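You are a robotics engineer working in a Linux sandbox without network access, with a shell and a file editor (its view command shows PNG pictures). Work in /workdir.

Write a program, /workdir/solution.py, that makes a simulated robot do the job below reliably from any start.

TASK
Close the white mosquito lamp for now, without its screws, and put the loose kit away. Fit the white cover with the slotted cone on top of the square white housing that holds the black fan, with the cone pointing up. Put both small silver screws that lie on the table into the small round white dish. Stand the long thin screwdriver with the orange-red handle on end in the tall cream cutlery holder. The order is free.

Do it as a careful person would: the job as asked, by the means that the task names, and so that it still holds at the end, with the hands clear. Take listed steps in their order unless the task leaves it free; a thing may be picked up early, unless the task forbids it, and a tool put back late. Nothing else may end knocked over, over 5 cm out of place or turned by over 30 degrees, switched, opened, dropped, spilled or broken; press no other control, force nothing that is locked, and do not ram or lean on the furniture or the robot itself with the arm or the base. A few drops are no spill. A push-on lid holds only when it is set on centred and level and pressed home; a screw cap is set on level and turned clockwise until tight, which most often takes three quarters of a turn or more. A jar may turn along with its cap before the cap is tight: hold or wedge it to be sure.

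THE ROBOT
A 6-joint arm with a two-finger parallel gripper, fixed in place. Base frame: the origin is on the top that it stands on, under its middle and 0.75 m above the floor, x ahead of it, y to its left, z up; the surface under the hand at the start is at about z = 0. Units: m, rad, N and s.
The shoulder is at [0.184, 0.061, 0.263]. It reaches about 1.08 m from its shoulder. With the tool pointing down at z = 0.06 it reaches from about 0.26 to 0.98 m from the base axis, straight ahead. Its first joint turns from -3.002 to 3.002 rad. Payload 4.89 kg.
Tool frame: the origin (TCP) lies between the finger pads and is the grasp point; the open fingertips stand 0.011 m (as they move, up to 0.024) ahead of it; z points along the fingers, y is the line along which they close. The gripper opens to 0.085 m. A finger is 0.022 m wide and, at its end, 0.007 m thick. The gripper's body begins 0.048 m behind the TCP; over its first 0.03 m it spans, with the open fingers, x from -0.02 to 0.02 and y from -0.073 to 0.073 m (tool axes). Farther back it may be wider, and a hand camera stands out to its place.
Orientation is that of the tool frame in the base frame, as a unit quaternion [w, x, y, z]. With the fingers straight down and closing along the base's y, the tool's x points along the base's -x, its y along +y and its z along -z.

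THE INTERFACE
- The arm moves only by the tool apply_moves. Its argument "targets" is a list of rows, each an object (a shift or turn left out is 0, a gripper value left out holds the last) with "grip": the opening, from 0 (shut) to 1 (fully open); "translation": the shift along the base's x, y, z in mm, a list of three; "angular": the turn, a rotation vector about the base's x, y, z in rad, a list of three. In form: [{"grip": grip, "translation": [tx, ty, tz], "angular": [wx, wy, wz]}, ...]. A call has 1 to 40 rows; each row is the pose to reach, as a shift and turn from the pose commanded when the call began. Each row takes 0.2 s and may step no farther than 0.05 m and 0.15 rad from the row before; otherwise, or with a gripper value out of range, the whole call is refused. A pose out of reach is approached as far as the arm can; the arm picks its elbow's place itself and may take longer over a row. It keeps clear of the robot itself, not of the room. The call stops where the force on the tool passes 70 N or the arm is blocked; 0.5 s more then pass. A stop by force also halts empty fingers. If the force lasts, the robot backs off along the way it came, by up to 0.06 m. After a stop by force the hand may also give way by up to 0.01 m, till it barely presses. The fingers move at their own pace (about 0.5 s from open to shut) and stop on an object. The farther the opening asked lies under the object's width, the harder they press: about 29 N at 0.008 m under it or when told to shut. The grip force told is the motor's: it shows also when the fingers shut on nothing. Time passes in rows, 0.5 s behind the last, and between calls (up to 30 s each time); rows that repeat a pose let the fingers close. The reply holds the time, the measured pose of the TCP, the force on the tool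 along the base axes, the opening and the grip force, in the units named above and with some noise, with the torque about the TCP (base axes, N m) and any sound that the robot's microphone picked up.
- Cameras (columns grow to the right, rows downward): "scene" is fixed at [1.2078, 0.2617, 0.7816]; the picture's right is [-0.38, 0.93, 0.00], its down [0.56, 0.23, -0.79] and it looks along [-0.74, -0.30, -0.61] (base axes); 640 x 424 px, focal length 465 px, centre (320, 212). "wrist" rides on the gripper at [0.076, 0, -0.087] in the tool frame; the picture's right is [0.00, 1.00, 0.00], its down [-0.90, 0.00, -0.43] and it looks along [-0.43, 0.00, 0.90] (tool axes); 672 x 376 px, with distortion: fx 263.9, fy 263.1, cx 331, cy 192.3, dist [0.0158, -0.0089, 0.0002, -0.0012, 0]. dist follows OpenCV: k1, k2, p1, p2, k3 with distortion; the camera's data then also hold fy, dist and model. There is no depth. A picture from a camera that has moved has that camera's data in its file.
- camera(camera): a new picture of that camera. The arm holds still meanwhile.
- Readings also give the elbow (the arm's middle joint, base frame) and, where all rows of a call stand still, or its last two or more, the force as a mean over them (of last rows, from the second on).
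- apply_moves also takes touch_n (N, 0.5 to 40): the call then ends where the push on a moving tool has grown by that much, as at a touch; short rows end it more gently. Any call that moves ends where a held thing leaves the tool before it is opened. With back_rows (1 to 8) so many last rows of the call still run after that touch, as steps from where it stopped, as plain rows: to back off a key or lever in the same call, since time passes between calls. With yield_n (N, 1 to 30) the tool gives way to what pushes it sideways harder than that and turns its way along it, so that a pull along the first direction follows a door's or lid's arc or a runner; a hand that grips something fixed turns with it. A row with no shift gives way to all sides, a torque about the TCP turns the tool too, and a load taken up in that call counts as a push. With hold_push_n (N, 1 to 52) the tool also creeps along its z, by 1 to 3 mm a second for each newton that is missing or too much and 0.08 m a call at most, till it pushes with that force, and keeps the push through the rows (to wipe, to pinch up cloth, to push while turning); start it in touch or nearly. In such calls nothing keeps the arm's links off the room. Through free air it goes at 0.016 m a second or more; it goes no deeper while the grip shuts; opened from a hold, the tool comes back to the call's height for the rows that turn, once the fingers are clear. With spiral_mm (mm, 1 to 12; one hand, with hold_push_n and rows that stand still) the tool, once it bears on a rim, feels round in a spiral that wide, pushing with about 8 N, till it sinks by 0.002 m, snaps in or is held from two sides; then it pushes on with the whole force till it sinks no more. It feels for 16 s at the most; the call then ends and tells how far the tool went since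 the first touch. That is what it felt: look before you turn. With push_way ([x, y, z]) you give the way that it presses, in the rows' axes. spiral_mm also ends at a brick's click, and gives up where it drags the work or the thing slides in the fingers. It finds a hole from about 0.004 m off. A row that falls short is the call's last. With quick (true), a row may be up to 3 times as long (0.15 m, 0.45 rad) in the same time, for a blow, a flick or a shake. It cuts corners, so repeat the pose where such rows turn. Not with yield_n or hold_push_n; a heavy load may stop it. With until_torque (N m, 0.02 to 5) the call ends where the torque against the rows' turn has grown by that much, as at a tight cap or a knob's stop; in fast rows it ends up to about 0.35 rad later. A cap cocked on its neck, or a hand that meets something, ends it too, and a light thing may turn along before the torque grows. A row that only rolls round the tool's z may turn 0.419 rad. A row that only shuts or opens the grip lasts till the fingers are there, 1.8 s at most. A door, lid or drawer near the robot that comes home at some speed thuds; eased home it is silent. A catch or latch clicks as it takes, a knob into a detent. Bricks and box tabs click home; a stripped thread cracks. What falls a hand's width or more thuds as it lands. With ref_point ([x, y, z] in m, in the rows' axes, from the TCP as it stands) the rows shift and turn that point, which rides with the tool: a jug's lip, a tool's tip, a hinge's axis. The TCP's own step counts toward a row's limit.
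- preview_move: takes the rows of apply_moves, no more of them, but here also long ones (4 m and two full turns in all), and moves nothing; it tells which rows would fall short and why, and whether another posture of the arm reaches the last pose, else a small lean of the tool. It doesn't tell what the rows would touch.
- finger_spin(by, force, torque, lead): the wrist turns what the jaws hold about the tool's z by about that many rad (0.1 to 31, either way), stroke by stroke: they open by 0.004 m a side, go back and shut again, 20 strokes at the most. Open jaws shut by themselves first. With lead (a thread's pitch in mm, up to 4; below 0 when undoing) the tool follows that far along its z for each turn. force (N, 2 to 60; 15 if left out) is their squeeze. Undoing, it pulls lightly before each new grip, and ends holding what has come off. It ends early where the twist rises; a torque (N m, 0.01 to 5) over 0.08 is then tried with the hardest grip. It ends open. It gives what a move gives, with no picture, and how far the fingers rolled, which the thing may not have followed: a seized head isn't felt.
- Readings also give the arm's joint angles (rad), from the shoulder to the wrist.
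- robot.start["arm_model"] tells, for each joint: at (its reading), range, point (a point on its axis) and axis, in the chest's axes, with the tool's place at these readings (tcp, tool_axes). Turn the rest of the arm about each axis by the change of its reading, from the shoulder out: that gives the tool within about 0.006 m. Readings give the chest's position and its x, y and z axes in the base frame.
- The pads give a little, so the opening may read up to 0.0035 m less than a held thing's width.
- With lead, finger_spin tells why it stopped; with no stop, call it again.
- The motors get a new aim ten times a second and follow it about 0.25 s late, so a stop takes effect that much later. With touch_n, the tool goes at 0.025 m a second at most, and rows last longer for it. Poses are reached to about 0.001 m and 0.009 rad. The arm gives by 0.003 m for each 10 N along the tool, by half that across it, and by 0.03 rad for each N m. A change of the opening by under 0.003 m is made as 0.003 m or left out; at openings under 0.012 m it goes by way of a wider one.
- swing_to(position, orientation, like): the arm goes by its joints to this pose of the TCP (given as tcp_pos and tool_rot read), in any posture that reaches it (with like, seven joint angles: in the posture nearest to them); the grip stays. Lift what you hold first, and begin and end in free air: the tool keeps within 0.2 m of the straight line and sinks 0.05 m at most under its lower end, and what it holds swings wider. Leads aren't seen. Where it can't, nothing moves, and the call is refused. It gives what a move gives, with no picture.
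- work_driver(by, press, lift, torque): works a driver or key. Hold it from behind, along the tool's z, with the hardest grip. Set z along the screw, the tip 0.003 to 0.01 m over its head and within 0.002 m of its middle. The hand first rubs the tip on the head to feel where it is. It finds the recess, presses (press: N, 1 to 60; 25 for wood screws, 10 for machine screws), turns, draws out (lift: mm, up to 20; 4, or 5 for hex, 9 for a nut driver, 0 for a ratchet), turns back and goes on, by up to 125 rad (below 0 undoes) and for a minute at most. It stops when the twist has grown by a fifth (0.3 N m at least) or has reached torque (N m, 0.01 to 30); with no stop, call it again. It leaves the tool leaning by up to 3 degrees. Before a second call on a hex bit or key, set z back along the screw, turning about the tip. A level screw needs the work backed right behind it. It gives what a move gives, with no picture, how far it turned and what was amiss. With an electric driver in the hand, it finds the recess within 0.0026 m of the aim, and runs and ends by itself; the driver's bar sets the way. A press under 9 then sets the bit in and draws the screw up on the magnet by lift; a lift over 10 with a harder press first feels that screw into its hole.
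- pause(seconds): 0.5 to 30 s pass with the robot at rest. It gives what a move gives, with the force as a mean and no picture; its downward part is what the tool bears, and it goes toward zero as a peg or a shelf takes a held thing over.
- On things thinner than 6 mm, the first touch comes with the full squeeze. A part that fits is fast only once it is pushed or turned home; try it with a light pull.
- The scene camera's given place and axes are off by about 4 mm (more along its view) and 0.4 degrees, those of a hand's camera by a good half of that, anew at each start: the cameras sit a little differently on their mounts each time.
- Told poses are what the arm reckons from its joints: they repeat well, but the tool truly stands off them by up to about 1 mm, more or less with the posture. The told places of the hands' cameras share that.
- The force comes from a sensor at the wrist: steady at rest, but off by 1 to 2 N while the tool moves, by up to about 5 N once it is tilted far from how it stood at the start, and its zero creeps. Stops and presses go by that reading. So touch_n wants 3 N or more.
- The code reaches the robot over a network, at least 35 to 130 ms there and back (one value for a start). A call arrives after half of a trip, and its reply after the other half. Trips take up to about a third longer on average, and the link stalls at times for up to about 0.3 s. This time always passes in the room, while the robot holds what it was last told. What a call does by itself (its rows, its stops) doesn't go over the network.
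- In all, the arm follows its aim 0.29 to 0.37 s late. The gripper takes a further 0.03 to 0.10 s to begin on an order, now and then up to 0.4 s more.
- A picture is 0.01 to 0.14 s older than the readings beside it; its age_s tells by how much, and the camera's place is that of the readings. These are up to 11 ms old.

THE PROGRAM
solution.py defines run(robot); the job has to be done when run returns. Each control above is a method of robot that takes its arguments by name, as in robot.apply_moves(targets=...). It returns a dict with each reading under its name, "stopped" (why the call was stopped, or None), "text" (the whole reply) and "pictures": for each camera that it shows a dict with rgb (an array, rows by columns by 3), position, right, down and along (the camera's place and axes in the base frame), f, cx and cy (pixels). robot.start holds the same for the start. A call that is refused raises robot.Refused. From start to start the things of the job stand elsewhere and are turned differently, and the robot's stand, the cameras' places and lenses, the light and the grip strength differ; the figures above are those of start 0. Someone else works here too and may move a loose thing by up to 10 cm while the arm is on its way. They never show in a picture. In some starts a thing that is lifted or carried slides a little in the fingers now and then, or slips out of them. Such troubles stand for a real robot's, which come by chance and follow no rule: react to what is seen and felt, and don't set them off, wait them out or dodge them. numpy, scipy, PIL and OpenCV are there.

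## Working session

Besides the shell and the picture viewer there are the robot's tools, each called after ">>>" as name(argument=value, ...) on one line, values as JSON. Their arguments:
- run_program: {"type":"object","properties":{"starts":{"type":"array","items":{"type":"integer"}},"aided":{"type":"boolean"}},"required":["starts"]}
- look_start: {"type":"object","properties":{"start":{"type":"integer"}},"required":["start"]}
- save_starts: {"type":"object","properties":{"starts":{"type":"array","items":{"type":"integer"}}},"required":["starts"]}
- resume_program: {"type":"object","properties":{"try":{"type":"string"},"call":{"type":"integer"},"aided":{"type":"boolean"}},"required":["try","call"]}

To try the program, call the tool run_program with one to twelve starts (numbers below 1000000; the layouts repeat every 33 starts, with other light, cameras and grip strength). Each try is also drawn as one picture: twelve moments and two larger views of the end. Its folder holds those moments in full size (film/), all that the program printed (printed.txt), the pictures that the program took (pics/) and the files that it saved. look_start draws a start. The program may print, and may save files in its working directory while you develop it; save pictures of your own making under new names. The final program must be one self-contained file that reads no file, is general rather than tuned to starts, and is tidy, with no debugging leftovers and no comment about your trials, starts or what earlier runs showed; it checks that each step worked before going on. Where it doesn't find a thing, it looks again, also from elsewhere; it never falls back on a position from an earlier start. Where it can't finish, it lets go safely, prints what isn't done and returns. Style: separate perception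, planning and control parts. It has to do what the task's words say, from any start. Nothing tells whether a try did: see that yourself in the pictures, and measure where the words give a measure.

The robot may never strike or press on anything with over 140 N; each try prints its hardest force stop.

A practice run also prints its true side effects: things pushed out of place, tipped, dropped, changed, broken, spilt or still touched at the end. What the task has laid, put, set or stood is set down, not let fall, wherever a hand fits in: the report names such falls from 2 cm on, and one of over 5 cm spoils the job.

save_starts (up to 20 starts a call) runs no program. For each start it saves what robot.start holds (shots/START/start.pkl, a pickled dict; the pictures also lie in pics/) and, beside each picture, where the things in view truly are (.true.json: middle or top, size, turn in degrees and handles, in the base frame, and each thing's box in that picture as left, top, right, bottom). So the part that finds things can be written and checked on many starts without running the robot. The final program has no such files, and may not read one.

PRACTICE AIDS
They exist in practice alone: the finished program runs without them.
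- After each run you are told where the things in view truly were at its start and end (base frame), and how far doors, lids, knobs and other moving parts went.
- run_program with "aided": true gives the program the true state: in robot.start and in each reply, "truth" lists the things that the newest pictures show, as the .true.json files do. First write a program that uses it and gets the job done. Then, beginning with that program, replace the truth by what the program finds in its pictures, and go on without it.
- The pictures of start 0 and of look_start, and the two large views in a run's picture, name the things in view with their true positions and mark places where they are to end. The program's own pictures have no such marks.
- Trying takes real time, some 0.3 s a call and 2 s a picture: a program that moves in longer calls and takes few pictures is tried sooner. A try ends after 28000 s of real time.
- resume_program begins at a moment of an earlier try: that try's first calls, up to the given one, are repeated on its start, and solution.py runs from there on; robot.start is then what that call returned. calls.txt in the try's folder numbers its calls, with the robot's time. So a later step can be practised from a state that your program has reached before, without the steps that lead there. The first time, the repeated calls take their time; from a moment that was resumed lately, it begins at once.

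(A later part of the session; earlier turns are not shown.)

>>> run_program(starts=[0], aided=true)

```text
start 0: the program ran to its end; ended at 4 s after 3 calls; force stops 0; side effects: none; picture: runs/009_start0/film.png
truly, at the start (base frame, m): slotted cone cover middle [0.63, -0.36, 0.027], turned 90.0 degrees; mosquito lamp housing middle [0.612, -0.218, 0.04], turned 87.0 degrees; small dish middle [0.64, 0.3, 0.011], turned 90.0 degrees; red screwdriver middle [0.641, 0.146, 0.006], turned 94.0 degrees; cutlery holder middle [0.543, 0.05, 0.11], turned 81.0 degrees; warm button middle [0.382, -0.386, 0.186], slid to -0.0 (shut 0.0, open 0.002); cook button middle [0.402, -0.364, 0.186], slid to -0.0 (shut 0.0, open 0.002); rice cooker lid middle [0.3, -0.279, 0.173], turned to 0.1 degrees (shut 0.0, open 88.0); rice cooker middle [0.3, -0.275, 0.079], turned 97.0 degrees; rice cooker handle middle [0.284, -0.155, 0.13], turned to -0.0 degrees (shut 0.0, open 98.0)
truly, at the end (base frame, m): slotted cone cover middle [0.63, -0.36, 0.027], turned 90.0 degrees; mosquito lamp housing middle [0.612, -0.218, 0.04], turned 87.0 degrees; long screw middle [0.58, -0.108, 0.002], turned 90.0 degrees; small dish middle [0.64, 0.3, 0.011], turned 90.0 degrees; long screw middle [0.65, -0.108, 0.002], turned 90.0 degrees; red screwdriver middle [0.641, 0.146, 0.006], turned 94.0 degrees; cutlery holder middle [0.543, 0.05, 0.11], turned 81.0 degrees; cook button middle [0.402, -0.364, 0.186], slid to -0.0 (shut 0.0, open 0.002); warm button middle [0.382, -0.386, 0.186], slid to -0.0 (shut 0.0, open 0.002); rice cooker lid middle [0.3, -0.279, 0.173], turned to 0.1 degrees (shut 0.0, open 88.0); stop button middle [0.242, -0.398, 0.186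], slid to -0.0 (shut 0.0, open 0.002); rice cooker handle middle [0.284, -0.155, 0.13], turned to -0.0 degrees (shut 0.0, open 98.0); rice cooker middle [0.3, -0.275, 0.079], turned 97.0 degrees; fan lead middle [0.573, -0.19, 0.078]; fan rotor middle [0.611, -0.218, 0.066], turned to 5.0 degrees (shut 0.0, open 360.0); lamp fan middle [0.611, -0.218, 0.065], turned 84.0 degrees
truly, parts that move: warm button slides from 0 (shut) to 2 (open) mm: -0 at the start, -0 to -0 on the way, -0 at the end; cook button slides from 0 (shut) to 2 (open) mm: -0 at the start, -0 to -0 on the way, -0 at the end; rice cooker lid turns from 0 (shut) to 88 (open) degrees: 0.1 at the start, 0.1 to 0.1 on the way, 0.1 at the end; rice cooker handle turns from 0 (shut) to 98 (open) degrees: -0 at the start, -0 to -0 on the way, -0 at the end; fan rotor turns from 0 (shut) to 360 (open) degrees: 5 at the start, 5 to 5 on the way, 5 at the end; stop button slides from 0 (shut) to 2 (open) mm: -0 at the start, -0 to -0 on the way, -0 at the end
Traceback (most recent call last):
  File "solution.py", line 1362, in run
    try: _real_run(r)
         ~~~~~~~~~^^^
  File "solution.py", line 1337, in run
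    trouble = job.attempt(step)
  File "solution.py", line 1316, in attempt
    self.survey()
    ~~~~~~~~~~~^^
  File "solution.py", line 1078, in survey
    views.append(self.arm.look())
                 ~~~~~~~~~~~~~^^
  File "solution.py", line 1003, in look
    self.note(self.robot.camera(camera="wrist"))
              ~~~~~~~~~~~~~~~~~^^^^^^^^^^^^^^^^
  File "solution.py", line 1354, in f
    e = dict(call=name, tag='/'.join(st[::-1][1:]), p=o['tcp_pos'], q=o['tool_rot'], w=o['width'], F=o['force'], t=o['time'], stopped=o['stopped'],
                                                      ~^^^^^^^^^^^
KeyError: 'tcp_pos'
```

```bash
cd /workdir && cat dev/build.sh dev/shim.py && cat dev/p0.py dev/p1.py
```

```text
#!/bin/bash
cd /workdir; cat dev/p[0-5].py > solution.py; [ "$1" = final ] || cat dev/shim.py >> solution.py; python3 -m pyflakes solution.py 2>/dev/null; python3 -c "import solution" && wc -l solution.py; rm -rf __pycache__


import pickle as _pk, sys as _sys, time as _time, traceback as _tb
np.set_printoptions(precision=4, suppress=True, linewidth=200)
_real_run = run
class _Log:
    def __init__(s, r):
        s.r, s.start, s.Refused, s.L = r, r.start, r.Refused, []
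    def __getattr__(s, name):
        def f(**kw):
            o = getattr(s.r, name)(**kw)
            fr = _sys._getframe(1); st = []
            while fr: st.append(fr.f_code.co_name); fr = fr.f_back
            st = st[:st.index('run')] if 'run' in st else st
            e = dict(call=name, tag='/'.join(st[::-1][1:]), p=o['tcp_pos'], q=o['tool_rot'], w=o['width'], F=o['force'], t=o['time'], stopped=o['stopped'],
                     heard=o.get('heard'), mean=o.get('mean force'), truth=o.get('truth'), text=o['text'], kw={k: v for k, v in kw.items() if k != 'targets'}, n=len(kw.get('targets', [])), cpu=_time.process_time())
            if name == 'camera': e['pic'] = o['pictures'][kw['camera']]
            s.L.append(e)
            return o
        return f
def run(robot):
    r = _Log(robot)
    try: _real_run(r)
    except Exception: _tb.print_exc(file=_sys.stdout)
    _pk.dump(r.L, open('log.pkl', 'wb'))
"""Close the mosquito lamp, put its two screws into the dish, stand the screwdriver in the holder.

Units are metres, radians and newtons, in the robot's base frame, whose z = 0 is the table top.
The parts are: the known shapes, perception, planning, control, and the job that ties them up.
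"""
from dataclasses import dataclass, replace
from itertools import product

import cv2
import numpy as np
from scipy import ndimage
from scipy.optimize import least_squares
from scipy.spatial.transform import Rotation

UP = np.array([0.0, 0.0, 1.0])
TOOL_DOWN = np.diag([-1.0, 1.0, -1.0])


class Trouble(Exception):
    """A step did not work out."""


def heading(angle):
    """The level unit vector at this angle from the base's x."""
    return np.array([np.cos(angle), np.sin(angle), 0.0])


def wrap(angle, period=2 * np.pi):
    return (angle + period / 2) % period - period / 2


def turn(yaw, pitch=0.0, roll=0.0):
    return Rotation.from_euler("ZYX", [yaw, pitch, roll]).as_matrix()


@dataclass(frozen=True)
class Pose:
    """A place and a turn. For the tool, zero angles mean fingers down, camera toward the robot."""
    position: np.ndarray
    yaw: float = 0.0
    pitch: float = 0.0
    roll: float = 0.0

    @classmethod
    def from_axes(cls, position, axes):
        return cls(np.array(position, float), *Rotation.from_matrix(axes).as_euler("ZYX"))

    @classmethod
    def from_vector(cls, vector):
        return cls(np.array(vector[:3], float), *vector[3:])

    @classmethod
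    def of_tool(cls, reply):
        w, x, y, z = reply["tool_rot"]
        return cls.from_axes(reply["tcp_pos"], Rotation.from_quat([x, y, z, w]).as_matrix() @ TOOL_DOWN)

    @property
    def axes(self):
        return turn(self.yaw, self.pitch, self.roll)

    @property
    def vector(self):
        return np.r_[self.position, self.yaw, self.pitch, self.roll]

    def to_base(self, points):
        return np.asarray(points) @ self.axes.T + self.position

    def to_local(self, points):
        return (np.asarray(points) - self.position) @ self.axes

    def compose(self, local):
        """The pose in the base frame of one that is given in this pose's axes."""
        return Pose.from_axes(self.to_base(local.position), self.axes @ local.axes)

    def relate(self, other):
        """Another pose in this pose's axes."""
        return Pose.from_axes(self.to_local(other.position), self.axes.T @ other.axes)

    def shifted(self, shift):
        return replace(self, position=self.position + shift)

    def at_height(self, z):
        return self.shifted((z - self.position[2]) * UP)


# ----------------------------------------------------------------------------------------------
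# Shapes of the hand and of the things
# ----------------------------------------------------------------------------------------------
# Points of the hand are given in the axes of its Pose: x away from the camera, y along the
# closing line, z back from the fingertips.

MAX_OPENING = 0.085
PAD_HALF_WIDTH = 0.011
CAMERA_PLACE = np.array([-0.076, 0.0, 0.087])
CAMERA_LEAN = 0.445
WRIST_BACK = 0.242
WRIST_AHEAD = 0.1
WRIST_ASIDE = 0.133


def fingertip_reach(opening):
    """How far the fingertips stand ahead of the TCP."""
    return float(np.interp(opening, [0.017, 0.032, 0.051, 0.085], [0.0241, 0.0234, 0.0207, 0.0108]))


def finger_corners(opening, side):
    """Corners of two hulls that together hold one finger: its pad and its links."""
    inner, tip = opening / 2, -fingertip_reach(opening)
    pad = [(inner, tip), (inner + 0.008, tip), (inner + 0.014, tip + 0.036), (inner, tip + 0.045)]
    links = [(inner, tip + 0.036), (inner + 0.024, tip + 0.038), (0.066 + inner / 5, 0.062), (0.004, 0.062)]
    return [np.array([(x, side * y, z) for y, z in part for x in (-half, half)])
            for part, half in ((pad, PAD_HALF_WIDTH), (links, 0.018))]


def hand_balls(opening):
    """Balls (x, y, z, radius) that together fill the hand, its camera and the wrist."""
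    inner, tip = opening / 2, -fingertip_reach(opening)
    balls = [(0, 0, z, 0.042) for z in np.arange(0.12, 0.25, 0.03)]
    balls += [(-0.08, 0, 0.096, 0.023), (-0.05, 0, 0.118, 0.012), (0.043, 0, 0.092, 0.021), (0.043, 0, 0.112, 0.021)]
    for side in (-1, 1):
        balls += [(x, side * (inner + 0.005), tip + z, 0.006) for x in (-0.006, 0.006) for z in (0.006, 0.018, 0.03)]
        balls += [(0, side * y, z, 0.012) for y, z in np.linspace((inner + 0.012, tip + 0.044),
                                                                  (0.051 + inner / 4, 0.066), 4)]
        balls += [(0, side * 0.02, 0.075, 0.027), (0, side * (0.035 + inner / 1.6), 0.082, 0.012)]
    return np.array(balls)


@dataclass(frozen=True)
class Outline:
    """The level, rounded rectangle by which a thing is recognised: a plate's edge or a wall's rim."""
    name: str
    half: tuple
    corner: float
    height: float
    top: float
    is_rim: bool
    dark_middle: bool = False

    @property
    def core(self):
        return np.array([self.half[0] - self.corner, self.half[1] - self.corner, 0.0])

    @property
    def yaws(self):
        """The turns in which the outline looks different."""
        if not self.core.any():
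            return np.zeros(1)
        return np.radians(np.arange(0, 90 if self.half[0] == self.half[1] else 180, 5))

    def points(self, count):
        """Points along the outline and their outward normals, in the thing's own axes."""
        points = np.array([heading((i + 0.5) * 2 * np.pi / count) for i in range(count)]) * max(self.half) * 1.1
        nearest = np.clip(points, -self.core, self.core)
        normals = points - nearest
        normals /= np.linalg.norm(normals, axis=1, keepdims=True)
        return nearest + self.corner * normals, normals

    def distance(self, local):
        """Level distance of points from the outline; below zero inside."""
        beyond = np.abs(local[..., :2]) - self.core[:2]
        return (np.linalg.norm(np.maximum(beyond, 0), axis=-1)
                + np.minimum(beyond.max(axis=-1), 0) - self.corner)


COVER = Outline("cover", (0.0485, 0.0485), 0.0176, 0.0084, top=0.055, is_rim=False)
HOUSING = Outline("housing", (0.0475, 0.0475), 0.0163, 0.0799, top=0.082, is_rim=True, dark_middle=True)
HOLDER = Outline("holder", (0.0453, 0.0423), 0.0153, 0.1791, top=0.207, is_rim=True)
DISH = Outline("dish", (0.0505, 0.0505), 0.0505, 0.0218, top=0.023, is_rim=False)
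OUTLINES = (COVER, HOUSING, HOLDER, DISH)

COVER_LIP = 0.006
COVER_SEATED = HOUSING.height - COVER_LIP + COVER.height
HOLE_OFFSET = 0.0397
KNOB_WIDTH = 0.032
HOLDER_FLOOR = 0.022
DISH_FLOOR = 0.004
SCREW_COUNT = 2
SCREW_LENGTH = 0.024
DRIVER_LENGTH = 0.185
DRIVER_HANDLE = 0.052
DRIVER_AXIS_HEIGHT = 0.009
DRIVER_DROOP = 0.035


# ----------------------------------------------------------------------------------------------
# Perception
# ----------------------------------------------------------------------------------------------

class View:
    """One picture of the wrist camera. The mount's error (shift, turn) is shared by all views."""

    def __init__(self, reply, mount):
        picture = reply["pictures"]["wrist"]
        self.mount = mount
        self.tool = Pose.of_tool(reply)
        self.told_centre = np.array(picture["position"], float)
        self.told_axes = Rotation.from_matrix(
            np.column_stack([picture["right"], picture["down"], picture["along"]])).as_matrix()
        self.lens = np.array([[picture["f"], 0, picture["cx"]], [0, picture["fy"], picture["cy"]], [0, 0, 1]])
        self.distortion = np.array(picture["dist"], float)
        rgb = picture["rgb"].astype(np.float32)
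        red, green, self.blue = cv2.split(rgb)
        self.grey = (red + green + self.blue) / 3
        self.paleness = (self.blue + 1) / (3 * self.grey + 3)
        self.redness = (red - green) / (3 * self.grey + 30)
        self.clear = np.ones(rgb.shape[:2], np.uint8)
        for side in (-1, 1):
            for corners in finger_corners(reply["width"], side):
                self.blank(self.tool.to_base(corners))

    @property
    def centre(self):
        return self.told_centre + self.told_axes @ self.mount[:3]

    @property
    def axes(self):
        return self.told_axes @ Rotation.from_rotvec(self.mount[3:]).as_matrix()

    def blank(self, corners):
        """Leave out what the hull of these points hides."""
        hull = cv2.convexHull(np.round(self.project(corners)).astype(np.int32))
        cv2.fillConvexPoly(self.clear, hull, 0)
        cv2.polylines(self.clear, [hull], True, 0, 8)

    def project(self, points):
        local = (points - self.centre) @ self.axes
        depth = np.maximum(local[..., 2], 1e-3)
        x, y = np.clip(local[..., 0] / depth, -2, 2), np.clip(local[..., 1] / depth, -2, 2)
        k1, k2, p1, p2, k3 = self.distortion
        r = np.minimum(x * x + y * y, 3)
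        gain = 1 + r * (k1 + r * (k2 + r * k3))
        u = x * gain + 2 * p1 * x * y + p2 * (r + 2 * x * x)
        v = y * gain + 2 * p2 * x * y + p1 * (r + 2 * y * y)
        return np.stack([u, v], -1) * self.lens.diagonal()[:2] + self.lens[:2, 2]

    def sights(self, points):
        """Lines of sight to points, in the camera's own axes."""
        return (points - self.centre) @ self.axes

    def meet(self, sights, plane):
        """Where lines of sight meet the x-y plane of a pose, in that pose's axes."""
        origin, rays = plane.to_local(self.centre), sights @ self.axes.T @ plane.axes
        return origin - rays * origin[2] / rays[:, 2:]

    def pixel_size(self, point):
        return np.linalg.norm(point - self.centre) / self.lens[0, 0]

    def is_steep(self, points):
        """Whether points are seen from well above."""
        rays = self.centre - points
        return rays[..., 2] > 0.55 * np.linalg.norm(rays, axis=-1)

    def from_above(self, points, image):
        """Like sample, but only where the points are seen steeply."""
        return np.where(self.is_steep(points), self.sample(points, image), np.float32(np.nan))

    def sample(self, points, image):
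        """The image's values at a two-dimensional array of points; NaN where they aren't seen."""
        u, v = np.moveaxis(self.project(points).astype(np.float32), -1, 0).copy()
        values = cv2.remap(image, u, v, cv2.INTER_CUBIC, borderMode=cv2.BORDER_REPLICATE)
        values[cv2.remap(self.clear, u, v, cv2.INTER_NEAREST) == 0] = np.nan
        return values


class Grid:
    """A level raster of points; rows run along the base's x and columns along its y."""

    def __init__(self, low, high, step):
        self.low, self.step = np.array(low[:2], float), step
        self.shape = tuple(np.ceil((np.array(high[:2]) - self.low) / step).astype(int) + 1)

    @classmethod
    def around(cls, point, radius, step):
        return cls(point[:2] - radius, point[:2] + radius, step)

    def points(self, z):
        x, y = np.indices(self.shape) * self.step + self.low[:, None, None]
        return np.stack([x, y, np.full(self.shape, z)], -1)

    def place(self, cell, z):
        return np.r_[self.low + np.asarray(cell) * self.step, z]
```

```bash
cd /workdir && cat dev/p5.py
```

```text
# ----------------------------------------------------------------------------------------------
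# Control
# ----------------------------------------------------------------------------------------------

class Arm:
    """Moves, grips and pictures, each checked against the readings."""

    def __init__(self, robot):
        self.robot, self.reply = robot, robot.start
        self.mount = np.zeros(6)
        self.least_width = None
        self.sounds = []

    @property
    def pose(self):
        return Pose.of_tool(self.reply)

    @property
    def width(self):
        return self.reply["width"]

    @property
    def is_holding(self):
        return self.least_width is not None

    def note(self, reply):
        self.reply = reply
        self.sounds.append(str(reply.get("heard") or ""))
        if self.is_holding and (self.width < self.least_width or "left the tool" in (reply["stopped"] or "")):
            self.least_width = None
            raise Trouble("it slipped out of the fingers")

    def call(self, rows, **options):
        """Run rows. Gives whether they were stopped."""
        try:
            reply = self.robot.apply_moves(targets=rows, **options)
        except self.robot.Refused as refusal:
            raise Trouble(f"a move was refused: {refusal}") from refusal
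        self.note(reply)
        return bool(reply["stopped"])

    def trace(self, vectors, **options):
        """Pass through pose vectors. Gives whether the move was stopped."""
        for first in range(0, len(vectors), 25):
            here, poses = self.pose, map(Pose.from_vector, vectors[first:first + 25])
            rows = [{"translation": ((pose.position - here.position) * 1000).tolist(),
                     "angular": Rotation.from_matrix(pose.axes @ here.axes.T).as_rotvec().tolist()} for pose in poses]
            if self.call(rows, **options):
                return True
        return False

    def follow(self, waypoints):
        """Move through free air, more gently with a load, easing into each corner."""
        corners = [self.pose.vector]
        for waypoint in waypoints:
            if np.abs(waypoint - corners[-1]).max() > 1e-6:
                corners.append(waypoint)
        legs = interpolate(corners, *((0.02, 0.08) if self.is_holding else (0.035, 0.11)))
        stopped = bool(legs) and self.trace(np.vstack([np.vstack([leg, leg[-1]]) for leg in legs]))
        error = self.pose.relate(Pose.from_vector(waypoints[-1])).vector
        if stopped or np.linalg.norm(error[:3]) > 0.005 or np.linalg.norm(error[3:]) > 0.04:
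            raise Trouble("the arm did not get where it was sent")

    def move(self, pose):
        self.follow([pose.vector])

    def settle(self, pose):
        """Move, then take out what error is left."""
        for _ in range(4):
            self.move(pose)
            error = self.pose.relate(pose).vector
            if np.linalg.norm(error[:3]) < 0.0003 and np.linalg.norm(error[3:]) < 0.004:
                return

    def feel(self, goal, force, slow_over):
        """Move straight until something is touched, slowly over the last part. Gives whether it was."""
        start = self.pose.vector
        length = np.linalg.norm(goal.position - start[:3])
        brake = start + (goal.vector - start) * max(1 - slow_over / max(length, 1e-6), 0)
        vectors = np.vstack(interpolate([start, brake], 0.005, 0.02) + interpolate([brake, goal.vector], 0.0012, 0.02))
        return self.trace(vectors, touch_n=force)

    def touch_down(self, goal, tolerance, must_touch=True):
        """Go down onto a surface that is met at this pose; come back if it is met elsewhere."""
        start = self.pose
        touched = self.feel(goal.shifted(-tolerance * UP), 3.0, 2 * tolerance + 0.003)
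        if self.pose.position[2] > goal.position[2] + tolerance or (must_touch and not touched):
            self.move(start)
            raise Trouble("something is in the way" if touched else "no surface was felt")

    def set_opening(self, opening):
        self.call([{"grip": opening / MAX_OPENING}] * 3)

    def grasp(self, opening, least, most):
        """Shut the fingers and make sure that they hold something of the right width."""
        before = self.width
        self.set_opening(opening)
        if not least < self.width < most:
            self.set_opening(before)
            raise Trouble("the fingers did not close on it")
        self.least_width = least

    def release(self, opening):
        self.least_width = None
        self.set_opening(opening)

    def weight(self):
        """The downward pull on the hand at rest."""
        self.note(self.robot.pause(seconds=1.5))
        return -self.reply["mean force"][2]

    def look(self):
        self.note(self.robot.pause(seconds=0.5))
        self.note(self.robot.camera(camera="wrist"))
        return View(self.reply, self.mount)


# ----------------------------------------------------------------------------------------------
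# The job
# ----------------------------------------------------------------------------------------------

ATTEMPTS = 7
HOVER = 0.03


class Job:
    def __init__(self, robot):
        self.arm = Arm(robot)
        self.shoulder = np.array(robot.start["chest position"]) + robot.start["arm_model"]["point"][0]
        self.room, self.surveys = None, 0
        self.things = {}
        self.driver = None
        self.screw_places, self.screws_in_dish = [], []
        self.load, self.taken_from = NO_LOAD, None

    # Getting about

    def go(self, goals, opening=None):
        """Travel to the best of these poses, with the fingers set to this opening."""
        opening = self.arm.width if opening is None else opening
        widest = max(opening, self.arm.width)
        if opening < self.arm.width - 0.003:
            self.arm.set_opening(opening)
            widest = opening
        elif opening > self.arm.width + 0.003:
            widest = self.arm.width
        self.arm.follow(plan_route(self.room, self.arm.pose, goals, widest, self.load)[1:])
        if opening > self.arm.width + 0.003:
            self.arm.set_opening(opening)

    def take(self, opening, least, most, load):
        """Grip what lies between the fingers and lift it a little."""
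        self.arm.grasp(opening, least, most)
        self.load, self.taken_from = load, self.arm.pose
        self.arm.move(self.arm.pose.shifted(HOVER * UP))

    def let_go(self, opening, retreat):
        self.load = NO_LOAD
        self.arm.release(opening)
        self.arm.move(self.arm.pose.shifted(retreat))

    def recover(self):
        """Put back whatever is held and bring the hand clear."""
        try:
            if self.arm.is_holding:
                self.go([self.taken_from.shifted(HOVER * UP)])
        except Trouble as trouble:
            print(f"  setting it down where it is: {trouble}")
        try:
            if self.arm.is_holding:
                self.arm.feel(self.arm.pose.at_height(self.taken_from.position[2] - 0.005), 3.0, 0.02)
                self.let_go(self.arm.width + 0.012, HOVER * UP)
            elif self.arm.pose.position[2] < 0.1:
                self.arm.move(self.arm.pose.shifted(HOVER * UP))
        except Trouble as trouble:
            print(f"  while clearing the hand: {trouble}")
        if not self.arm.is_holding:
            self.load = NO_LOAD

    # Finding things

    def survey(self):
        """Look over the whole table from above, and note all that is found."""
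        poses, views = survey_poses(self.shoulder, self.surveys), []
        if self.room is not None:
            self.go(poses[:1], MAX_OPENING)
        for pose in poses:
            self.arm.move(pose)
            views.append(self.arm.look())
        self.surveys += 1

        def area(step):
            return Grid(self.shoulder + [0.15, -0.75, 0], self.shoulder + [0.85, 0.75, 0], step)

        found = [outline for outline in OUTLINES if self.find(outline, views, area(0.002))]
        self.driver = find_driver(views, area(0.002))
        self.room = Room(self.shoulder, area(0.005), *map_table(views, area(0.005), CLUTTER_CEILING),
                         self.things, self.driver)
        if self.surveys == 1 and found:
            self.calibrate(views, HOUSING if HOUSING in found else found[0])
        self.screw_places = [screw.position for screw in self.loose_screws(views, area(0.001))]

    def calibrate(self, views, outline):
        """Correct the camera's mount by the survey and by close views of one thing from several sides."""
        close = [self.look_at(self.things[outline].position, 0.17, yaw) for yaw in (-1.6, 0.3, 2.2)]
        self.things.update(calibrate_mount(views + close, self.things))
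        if outline is HOUSING:
            self.things[HOUSING] = align_with_holes(close, self.things[HOUSING], HOUSING)

    def find(self, outline, views, grid):
        """Seek a thing in these views and note its pose. Gives whether it was found."""
        pose = find_outline(views, outline, grid)
        if pose is None and outline is COVER and HOUSING in self.things:
            pose = find_outline(views, replace(COVER, height=COVER_SEATED + 0.003),
                                Grid.around(self.things[HOUSING].position, 0.08, 0.002), PERCHED)
        if pose is not None:
            self.things[outline] = align_with_holes(views, pose, outline) if outline in (COVER, HOUSING) else pose
        return pose is not None

    def loose_screws(self, views, grid):
        return [screw for screw in find_screws(views, grid) if self.room.is_open_table(screw.position)]

    def look_at(self, point, height, yaw):
        opening = self.arm.width if self.arm.is_holding else COVER_OPENING
        self.go([plan_viewpoint(self.room, point, height, yaw, np.vstack([hand_balls(opening), self.load]))], opening)
        return self.arm.look()

    def close_views(self, point, height, yaw=0.0):
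        """Views of a place, each from another side and from higher up than the last."""
        for change, stretch in ((0, 1), (1.5, 1.25), (-1.5, 1.6)):
            yield self.look_at(point, height * stretch, wrap(yaw + change))

    def views_of(self, outline, height, yaw=0.0):
        """Close views in which a thing was found near its last known place."""
        if outline in self.things:
            place = self.things[outline].position
            for view in self.close_views(place, height, yaw):
                if self.find(outline, [view], Grid.around(place, 0.16, 0.002)):
                    yield view

    def locate(self, outline, height, yaw=0.0):
        """A thing's present pose. If it isn't near its last known place, the table is surveyed anew."""
        if next(self.views_of(outline, height, yaw), None) is None:
            if not self.arm.is_holding:
                self.survey()
            if self.arm.is_holding or next(self.views_of(outline, height, yaw), None) is None:
                self.things.pop(outline, None) if self.arm.is_holding else None
                raise Trouble(f"the {outline.name} was not found")
        return self.things[outline]

    def known(self, outline):
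        return self.things[outline] if outline in self.things else self.locate(outline, 0.2)

    # The screwdriver

    def stand_driver(self):
        end = self.lying_driver()
        if end is not None:
            self.known(HOLDER)
            self.put_driver_in_holder(self.pick_driver(end))
        if not any(handle_shows_in(view, self.things[HOLDER]) for view in self.views_of(HOLDER, 0.19)):
            self.survey()
            raise Trouble("the screwdriver is not in the holder")

    def lying_driver(self):
        if self.driver is not None:
            middle = self.driver.to_base([-DRIVER_LENGTH / 2, 0, 0]) * [1, 1, 0]
            for view in self.close_views(middle, 0.24):
                end = find_driver([view], Grid.around(middle, 0.22, 0.002))
                if end is not None:
                    self.driver = end
                    return end
        return None

    def pick_driver(self, end):
        """Grip and lift the screwdriver. Gives the pose of its handle's end in the hand."""
        def check_place():
            seen = track_driver(self.arm.look(), end)
            if seen is None or (np.abs(end.to_local(seen.position)[:2]) > [0.007, 0.004]).any():
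                raise Trouble("the screwdriver has moved")

        grasp = plan_driver_grasp(self.room, end)
        self.go([grasp.shifted(HOVER * UP)], DRIVER_OPENING)
        check_place()
        self.arm.touch_down(grasp, 0.003, must_touch=False)
        self.arm.move(self.arm.pose.shifted(0.001 * UP))
        check_place()
        held = self.arm.pose.relate(replace(end.at_height(DRIVER_AXIS_HEIGHT), pitch=-DRIVER_DROOP))
        self.take(0.0, 0.012, 0.022, driver_balls(held))
        return held

    def put_driver_in_holder(self, held):
        for _ in range(3):
            holder = self.things[HOLDER]
            stand = plan_driver_stand(self.room, holder, held)
            self.go([stand.shifted((HOLDER.top + 0.015 - HOLDER_FLOOR) * UP)])
            self.arm.touch_down(stand.shifted((HOLDER.height + 0.012 - HOLDER_FLOOR) * UP), 0.002, must_touch=False)
            if track_outline(self.arm.look(), HOLDER, holder, in_view=0.2) is not None:
                self.arm.touch_down(stand, 0.014)
                self.let_go(DRIVER_OPENING, 0.05 * stand.axes[:, 2] + 0.02 * UP)
                self.driver = None
                return
            self.arm.move(self.arm.pose.shifted(0.04 * UP))
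            self.locate(HOLDER, 0.24)
        raise Trouble("the holder was not seen under the screwdriver")

    # The screws

    def put_screws_away(self):
        while len(self.screws_in_dish) < SCREW_COUNT:
            wanted = len(self.screws_in_dish) + 1
            screw = self.lying_screw()
            if screw is not None:
                self.known(DISH)
                self.pick_screw(screw)
                self.lay_screw_in_dish()
            for view in self.views_of(DISH, 0.13, self.arm.pose.yaw):
                seen = screws_in_dish(view, self.things[DISH])
                if len(seen) >= wanted:
                    self.screws_in_dish = seen
                    break
            else:
                self.survey()
                raise Trouble("a screw is missing from the dish")

    def lying_screw(self):
        while self.screw_places:
            place = self.screw_places.pop(0)
            for view in self.close_views(place, 0.17):
                screws = self.loose_screws([view], Grid.around(place, 0.13, 0.0006))
                if screws:
                    screws.sort(key=lambda screw: np.linalg.norm(screw.position - place))
                    self.screw_places = [screw.position for screw in screws] + [
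                        other for other in self.screw_places
                        if all(np.linalg.norm(other - screw.position) > 0.015 for screw in screws)]
                    return screws[0]
        return None

    def pick_screw(self, screw):
        grasp = plan_screw_grasp(self.room, screw)
        self.go([grasp.shifted(HOVER * UP)], SCREW_OPENING)
        self.arm.touch_down(grasp, 0.002)
        self.take(0.0, 0.0015, 0.008, np.array([[0, 0, 0.003 - fingertip_reach(0), 0.003]]))

    def lay_screw_in_dish(self):
        for _ in range(3):
            dish = self.things[DISH]
            self.go([spot.shifted(0.04 * UP) for spot in screw_spots(dish, self.screws_in_dish)])
            if track_outline(self.arm.look(), DISH, dish) is not None:
                self.arm.touch_down(self.arm.pose.shifted(-0.04 * UP), 0.004)
                self.arm.move(self.arm.pose.shifted(0.0008 * UP))
                self.let_go(0.013, 0.04 * UP)
                self.screw_places.pop(0)
                return
            self.locate(DISH, 0.17, self.arm.pose.yaw)
        raise Trouble("the dish was not seen under the screw")

    # The cover

    def close_lamp(self):
        housing, cover = self.known(HOUSING), self.locate(COVER, 0.2)
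        grasp, seat_yaw = plan_cover_grasp(self.room, cover, housing)
        held = self.pick_cover(cover, grasp)
        self.seat_cover(held, seat_yaw)
        offset = self.things[HOUSING].relate(self.locate(COVER, 0.17, seat_yaw))
        print("offset", offset)
        if np.linalg.norm(offset.position[:2]) > 0.003 or offset.position[2] > COVER.height:
            raise Trouble("the cover does not sit on the housing")

    def pick_cover(self, cover, grasp):
        """Grip and lift the cover by its knob. Gives its pose in the hand."""
        def check_place():
            seen = track_outline(self.arm.look(), COVER, cover)
            if seen is None or np.linalg.norm(seen.position - cover.position) > 0.003:
                raise Trouble("the cover has moved")

        self.go([grasp.shifted(HOVER * UP)], COVER_OPENING)
        check_place()
        self.arm.touch_down(grasp.shifted(0.002 * UP), 0.002, must_touch=False)
        check_place()
        held = self.arm.pose.relate(cover)
        self.take(0.017, 0.026, 0.036, cover_balls(held))
        return held

    def seat_cover(self, held, yaw):
        self.things.pop(COVER)
        for _ in range(3):
            self.go(poses_beside(seat_pose(self.things[HOUSING], held, yaw)))
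            view, hanging = self.arm.look(), self.arm.weight()
            cover = track_outline(view, COVER, view.tool.compose(held), IN_HAND, in_view=0.3)
            if cover is None:
                raise Trouble("the cover is not seen in the hand")
            held = view.tool.relate(cover)
            print("held", held)
            view.blank(cover.to_base(COVER.points(24)[0]))
            if not self.find(HOUSING, [view], Grid.around(self.things[HOUSING].position, 0.12, 0.002)):
                self.locate(HOUSING, 0.25, yaw)
                continue
            print("housing", self.things[HOUSING])
            seat = seat_pose(self.things[HOUSING], held, yaw)
            self.go([seat.shifted(HOVER * UP)])
            self.arm.settle(seat.shifted(0.016 * UP))
            if self.press_home(seat, hanging):
                self.things[COVER] = seat.compose(held)
                self.let_go(COVER_OPENING, HOVER * UP)
                return
            self.arm.move(seat.shifted(HOVER * UP))
        raise Trouble("the cover does not snap on")

    def press_home(self, seat, hanging):
        """Press the held cover on. Gives whether it is fast."""
        self.arm.sounds.clear()
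        self.arm.feel(seat.shifted(-0.006 * UP), 12.0, 0.02)
        print("press", self.arm.pose.relate(seat), self.arm.sounds)
        if not any("snap" in sound for sound in self.arm.sounds):
            self.arm.call([{}] * 10, hold_push_n=18.0, spiral_mm=2.0)
            print("spiral", self.arm.pose.relate(seat), self.arm.sounds, self.arm.reply["text"])
        return any("snap" in sound for sound in self.arm.sounds)

    # The whole

    def attempt(self, step):
        """Try a step until it checks out. Gives the last trouble if it never does."""
        for _ in range(ATTEMPTS):
            try:
                if self.room is None:
                    self.survey()
                step()
                return None
            except Trouble as trouble:
                last = trouble
                print(f"  {trouble}")
                self.recover()
        return last

    def withdraw(self):
        try:
            self.arm.move(self.arm.pose.at_height(max(self.arm.pose.position[2], CLUTTER_CEILING + 0.05)))
        except Trouble as trouble:
            print(f"The hand could not withdraw: {trouble}")


def run(robot):
    job = Job(robot)
    for name, step in (("stand the screwdriver in the cutlery holder", job.stand_driver),
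                       ("put both screws into the dish", job.put_screws_away),
                       ("fit the cover on the housing", job.close_lamp)):
        trouble = job.attempt(step)
        print(f"Done: {name}" if trouble is None else f"NOT done: {name} ({trouble})")
    job.withdraw()
```

```bash
cd /workdir && cat dev/p4.py
```

```text
# ----------------------------------------------------------------------------------------------
# Planning
# ----------------------------------------------------------------------------------------------

CLUTTER_CEILING = 0.25
WANTED_CLEARANCE = 0.03
NO_LOAD = np.zeros((0, 4))


def place_balls(vectors, balls):
    """The balls' middles in the base frame, for each of the tool's pose vectors."""
    axes = Rotation.from_euler("ZYX", vectors[:, 3:]).as_matrix()
    return np.einsum("pij,bj->pbi", axes, balls[:, :3]) + vectors[:, None, :3]


def interpolate(waypoints, step, angle_step):
    """Pose vectors along straight legs, without the first waypoint."""
    legs = []
    for start, end in zip(waypoints, waypoints[1:]):
        change = np.asarray(end) - start
        count = max(np.linalg.norm(change[:3]) / step, np.linalg.norm(change[3:]) / angle_step, 1)
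        legs.append(np.linspace(start, end, int(np.ceil(count)) + 1)[1:])
    return legs


class Room:
    """What the arm has to mind: the table, the clutter on it, the job's things and its own reach."""

    def __init__(self, shoulder, grid, table, heights, things, driver):
        self.shoulder, self.grid, self.things = shoulder, grid, things
        self.table_margin = ndimage.distance_transform_edt(table) * grid.step
        plane, clutter = grid.points(0.0), np.where(heights > 0.011, heights, 0)
        for outline, pose in things.items():
            clutter[outline.distance(pose.to_local(plane)) < 0.02 + outline.top / 12] = 0
        if driver is not None:
            local = driver.to_local(plane)
            clutter[(np.abs(local[..., 0] + DRIVER_HANDLE / 2) < 0.04) & (np.abs(local[..., 1]) < 0.016)] = 0
        levels = np.arange(0, CLUTTER_CEILING + 2 * WANTED_CLEARANCE, grid.step)
        self.distances = (ndimage.distance_transform_edt(levels >= clutter[..., None]) - 0.5) * grid.step

    def look_up(self, field, points):
        cells = (points - np.r_[self.grid.low, 0]) / self.grid.step
        return ndimage.map_coordinates(field, np.moveaxis(cells, -1, 0)[:field.ndim], order=1, mode="nearest")

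    def free_around(self, points, ignore=()):
        """The distance from points to the nearest thing on the table."""
        free = self.look_up(self.distances, points)
        for outline, pose in self.things.items():
            if outline not in ignore:
                local = pose.to_local(points)
                beyond = np.stack([outline.distance(local) - 0.002, local[..., 2] + outline.height - outline.top])
                free = np.minimum(free, np.linalg.norm(np.maximum(beyond, 0), axis=0) + np.minimum(beyond.max(axis=0), 0))
        return free

    def is_open_table(self, point):
        return self.look_up(self.table_margin, point[None])[0] > 0 and self.free_around(point[None])[0] > 0.003

    def clearance(self, vectors, balls, ignore=()):
        return (self.free_around(place_balls(vectors, balls), ignore) - balls[:, 3]).min(axis=1)

    def can_reach(self, vectors):
        """Whether the arm reaches the poses with some stretch and some roll of the wrist to spare."""
        back = Rotation.from_euler("ZYX", vectors[:, 3:]).apply(UP)
        wrist = vectors[:, :3] + WRIST_BACK * back - self.shoulder
        radius = np.maximum(np.linalg.norm(wrist[:, :2], axis=1), WRIST_ASIDE)
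        bearing = np.arctan2(wrist[:, 1], wrist[:, 0]) - np.arcsin(WRIST_ASIDE / radius)
        left = np.c_[-np.sin(bearing), np.cos(bearing), np.zeros(len(bearing))]
        ahead = np.cross(left, back)
        ahead /= np.linalg.norm(ahead, axis=1, keepdims=True)
        stretch = np.linalg.norm(wrist - WRIST_ASIDE * left - WRIST_AHEAD * ahead, axis=1)
        return ((0.25 < stretch) & (stretch < 0.8) & (np.abs(vectors[:, 3]) < 3.0)
                & (np.abs(bearing - vectors[:, 3]) < 2.8))

    def crowding(self, pose, balls, ignore=()):
        """A cost for how close the hand comes to things at a pose; infinite where it can't be."""
        vectors = pose.vector[None]
        clearance = self.clearance(vectors, balls, ignore)[0]
        if clearance < -0.004 or not self.can_reach(vectors)[0]:
            return np.inf
        return 2 * (max(WANTED_CLEARANCE - clearance, 0) / WANTED_CLEARANCE) ** 2


def cheapest(options, what):
    """The best of (cost, choice) pairs."""
    cost, choice = min(options, key=lambda option: option[0], default=(np.inf, None))
    if not np.isfinite(cost):
        raise Trouble(f"there is no room to {what}")
    return choice


def route_options(start, goal):
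    """Routes by way of two points: raised, set aside, and with the turn made early or late."""
    change = goal - start
    aside = heading(np.arctan2(change[1], change[0]) + np.pi / 2)[:2]
    for rise, offset, travel, turned in product(
            (0, 0.02, 0.05, 0.09, 0.14, 0.2, 0.3), (0, 0.03, -0.03, 0.06, -0.06, 0.1, -0.1),
            ((0, 1), (0.25, 0.75), (0, 0.5), (0.5, 1)), ((0, 1), (0, 0), (1, 1), (0.5, 1))):
        height = max(start[2], goal[2]) + rise
        if height < 0.5 or rise == 0:
            yield np.array([start] + [np.r_[start[:2] + far * change[:2] + offset * aside, height,
                                            start[3:] + share * change[3:]]
                                      for far, share in zip(travel, turned)] + [goal])


def plan_route(room, start, goals, opening, load=NO_LOAD):
    """The waypoints of a short, clear route to one of the goals. A load is kept low and over the table."""
    balls = np.vstack([hand_balls(opening), load])
    least = min(0.003, room.clearance(start.vector[None], balls)[0] - 0.002)

    def rough_cost(route):
        legs = np.diff(route, axis=0)
        lengths = np.hypot(np.linalg.norm(legs[:, :3], axis=1), 0.06 * np.linalg.norm(legs[:, 3:], axis=1))
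        return lengths @ (1 + (8 if len(load) else 0) * (route[1:, 2] + route[:-1, 2]) / 2)

    def hazard(route):
        vectors = np.vstack(interpolate(route, 0.01, 0.08))
        clearance = room.clearance(vectors, balls)
        lowest = (place_balls(vectors, balls)[..., 2] - balls[:, 3]).min(axis=1)
        if clearance.min() < least or lowest.min() < 0.005 or not room.can_reach(vectors[len(vectors) // 10:]).all():
            return np.inf
        cost = 60 * np.sum(np.maximum(WANTED_CLEARANCE - clearance, 0) ** 2)
        if len(load):
            margin = room.look_up(room.table_margin, place_balls(vectors, load).mean(axis=1))
            cost += 6 * np.sum(np.maximum(0.08 - margin, 0) ** 2)
        return cost

    routes = [route for goal in goals if np.isfinite(room.crowding(goal, balls))
              for route in route_options(start.vector, goal.vector)]
    costs = [rough_cost(route) for route in routes]
    best = (np.inf, None)
    for index in np.argsort(costs, kind="stable"):
        if costs[index] >= best[0]:
            break
        best = min(best, (costs[index] + hazard(routes[index]), routes[index]), key=lambda option: option[0])
    return cheapest([best], "move there")


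def plan_viewpoint(room, target, height, yaw, balls):
    """A tool pose from which the camera looks steeply down on a point, clear of the fingers."""
    options = []
    for stretch, change in product((1, 1.25, 1.6, 2, 2.6), np.arange(-7, 8) * 0.4):
        facing = wrap(yaw + change)
        camera = target + (UP - 0.22 * heading(facing)) * height * stretch
        pose = Pose(camera - turn(facing) @ CAMERA_PLACE, facing)
        sight = room.free_around(np.linspace(target + 0.3 * (camera - target), camera, 12)).min()
        options.append((room.crowding(pose, balls) + 0.3 * abs(change) + 1.5 * (stretch - 1) + (sight < 0.005), pose))
    return cheapest(options, "look")


def survey_poses(shoulder, again):
    """Tool poses from which the camera sees all the table within reach, well above all on it."""
    bearings = np.linspace(-0.88, 0.88, 5) if again % 2 else np.linspace(-0.69, 0.69, 4)
    rows = [(0.42, 0.0, bearings), (0.6, 0.6, bearings[::-1])]
    return [Pose(shoulder * [1, 1, 0] + radius * heading(bearing) + (0.43 if again % 2 else 0.45) * UP
                 - turn(bearing, pitch) @ CAMERA_PLACE, bearing, pitch)
            for radius, pitch, row in rows for bearing in row]


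SCREW_OPENING = 0.017
DRIVER_OPENING = 0.03
COVER_OPENING = 0.054


def plan_screw_grasp(room, screw):
    """Fingertips on the table, either side of the screw; leaning or skewed only where room is short."""
    balls, options = hand_balls(SCREW_OPENING), []
    tips = np.array([0, 0, -fingertip_reach(SCREW_OPENING)])
    for flip, skew, roll in product((0, np.pi), (0, 0.2, -0.2, 0.4, -0.4), (0, 0.12, -0.12)):
        yaw = wrap(screw.yaw + flip + skew)
        pose = Pose(screw.at_height(0.016 * abs(roll)).position - turn(yaw, 0, roll) @ tips, yaw, 0, roll)
        options.append((room.crowding(pose, balls) + 0.1 * abs(yaw) + 4 * abs(skew) + 12 * abs(roll), pose))
    return cheapest(options, "grip the screw")


def screw_spots(dish, taken):
    """Tool poses that lay a held screw on the dish's floor, away from those that are there."""
    ring = [dish.at_height(DISH_FLOOR).position + 0.011 * heading(angle) for angle in np.arange(8) * np.pi / 4]
    spot = max(ring, key=lambda point: min((np.linalg.norm(point - other) for other in taken), default=0))
    return [Pose(spot + fingertip_reach(0) * UP, yaw) for yaw in np.arange(-3, 4) * 0.85]


def plan_driver_grasp(room, end):
    """A slanted grip on the handle's end, from which the hand can also stand the screwdriver up."""
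    balls, options = hand_balls(DRIVER_OPENING), []
    for side, slant in product((1, -1), np.radians([40, 35, 30, 25])):
        yaw, pitch = wrap(end.yaw + (side < 0) * np.pi), side * slant
        corner = np.array([side * PAD_HALF_WIDTH, 0, -fingertip_reach(DRIVER_OPENING)])
        pose = Pose(end.to_base([-0.018, 0, 0]) - turn(yaw, pitch) @ corner, yaw, pitch)
        if room.can_reach(pose.shifted(0.06 * UP).vector[None])[0]:
            options.append((room.crowding(pose, balls) - slant + (side < 0), pose))
    return cheapest(options, "grip the screwdriver")


def driver_balls(held):
    """The balls of a screwdriver whose handle's end has this pose in the hand."""
    along = np.linspace(0.006, DRIVER_LENGTH - 0.003, 14)
    return np.c_[held.to_base(np.outer(-along, [1, 0, 0])), np.where(along < DRIVER_HANDLE, 0.009, 0.003)]


def plan_driver_stand(room, holder, held):
    """The tool pose that stands the screwdriver on the holder's floor, its handle leaning to a wall."""
    lean, tip = np.radians(9), held.to_base([-DRIVER_LENGTH, 0, 0])
    axis = held.axes[:, 0]
    side, options = np.sign(axis[0]), []
    pitch = side * lean - np.arctan2(axis[0], axis[2])
    for yaw in wrap(holder.yaw + np.array([0, np.pi])):
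        foot = holder.at_height(HOLDER_FLOOR).position + side * 0.006 * heading(yaw)
        pose = Pose(foot - turn(yaw, pitch) @ tip, yaw, pitch)
        if room.can_reach(pose.shifted(HOLDER.top * UP).vector[None])[0]:
            options.append((room.crowding(pose, hand_balls(DRIVER_OPENING), ignore=[HOLDER]), pose))
    return cheapest(options, "stand the screwdriver up")


def cover_balls(held):
    """The balls of a cover that has this pose in the hand."""
    points, normals = COVER.points(20)
    points = np.vstack([points - 0.004 * normals, points / 2]) - 0.004 * UP
    return np.c_[held.to_base(points), np.full(len(points), 0.004)]


def seat_pose(housing, held, near_yaw):
    """The tool pose that seats a held cover with its holes over the housing's posts."""
    yaw = housing.yaw + np.pi * np.round((near_yaw + held.yaw - housing.yaw) / np.pi)
    return Pose(housing.at_height(COVER_SEATED).position, yaw).compose(held.relate(Pose(np.zeros(3))))


def poses_beside(seat):
    """Poses from which the camera sees the housing next to the held cover."""
    return [seat.shifted(0.03 * UP + side * 0.135 * heading(seat.yaw + np.pi / 2)) for side in (-1, 1)]


def plan_cover_grasp(room, cover, housing):
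    """A grip on the knob from above, and the tool's yaw at which the cover is then to be seated."""
    knob = cover.to_base([0, 0, COVER.top - COVER.height + 0.016])
    balls, options = hand_balls(COVER_OPENING), []
    for yaw in np.arange(-14, 15) * 0.2:
        grasp = Pose(knob, yaw)
        held, cost = grasp.relate(cover), room.crowding(grasp, balls, ignore=[COVER])
        loaded = np.vstack([hand_balls(KNOB_WIDTH), cover_balls(held)])
        for seat in (seat_pose(housing, held, near) for near in (-np.pi / 2, np.pi / 2)):
            beside = min(room.crowding(pose, loaded, ignore=[COVER])
                         + 3 * np.linalg.norm(pose.position - knob)
                         + 15 * max(0.08 - room.look_up(room.table_margin, pose.position[None])[0], 0)
                         for pose in poses_beside(seat))
            options.append((cost + beside + room.crowding(seat, balls, ignore=[COVER, HOUSING])
                            + 0.1 * abs(yaw - seat.yaw) + 0.05 * abs(yaw), (grasp, seat.yaw)))
    return cheapest(options, "grip the cover")
```

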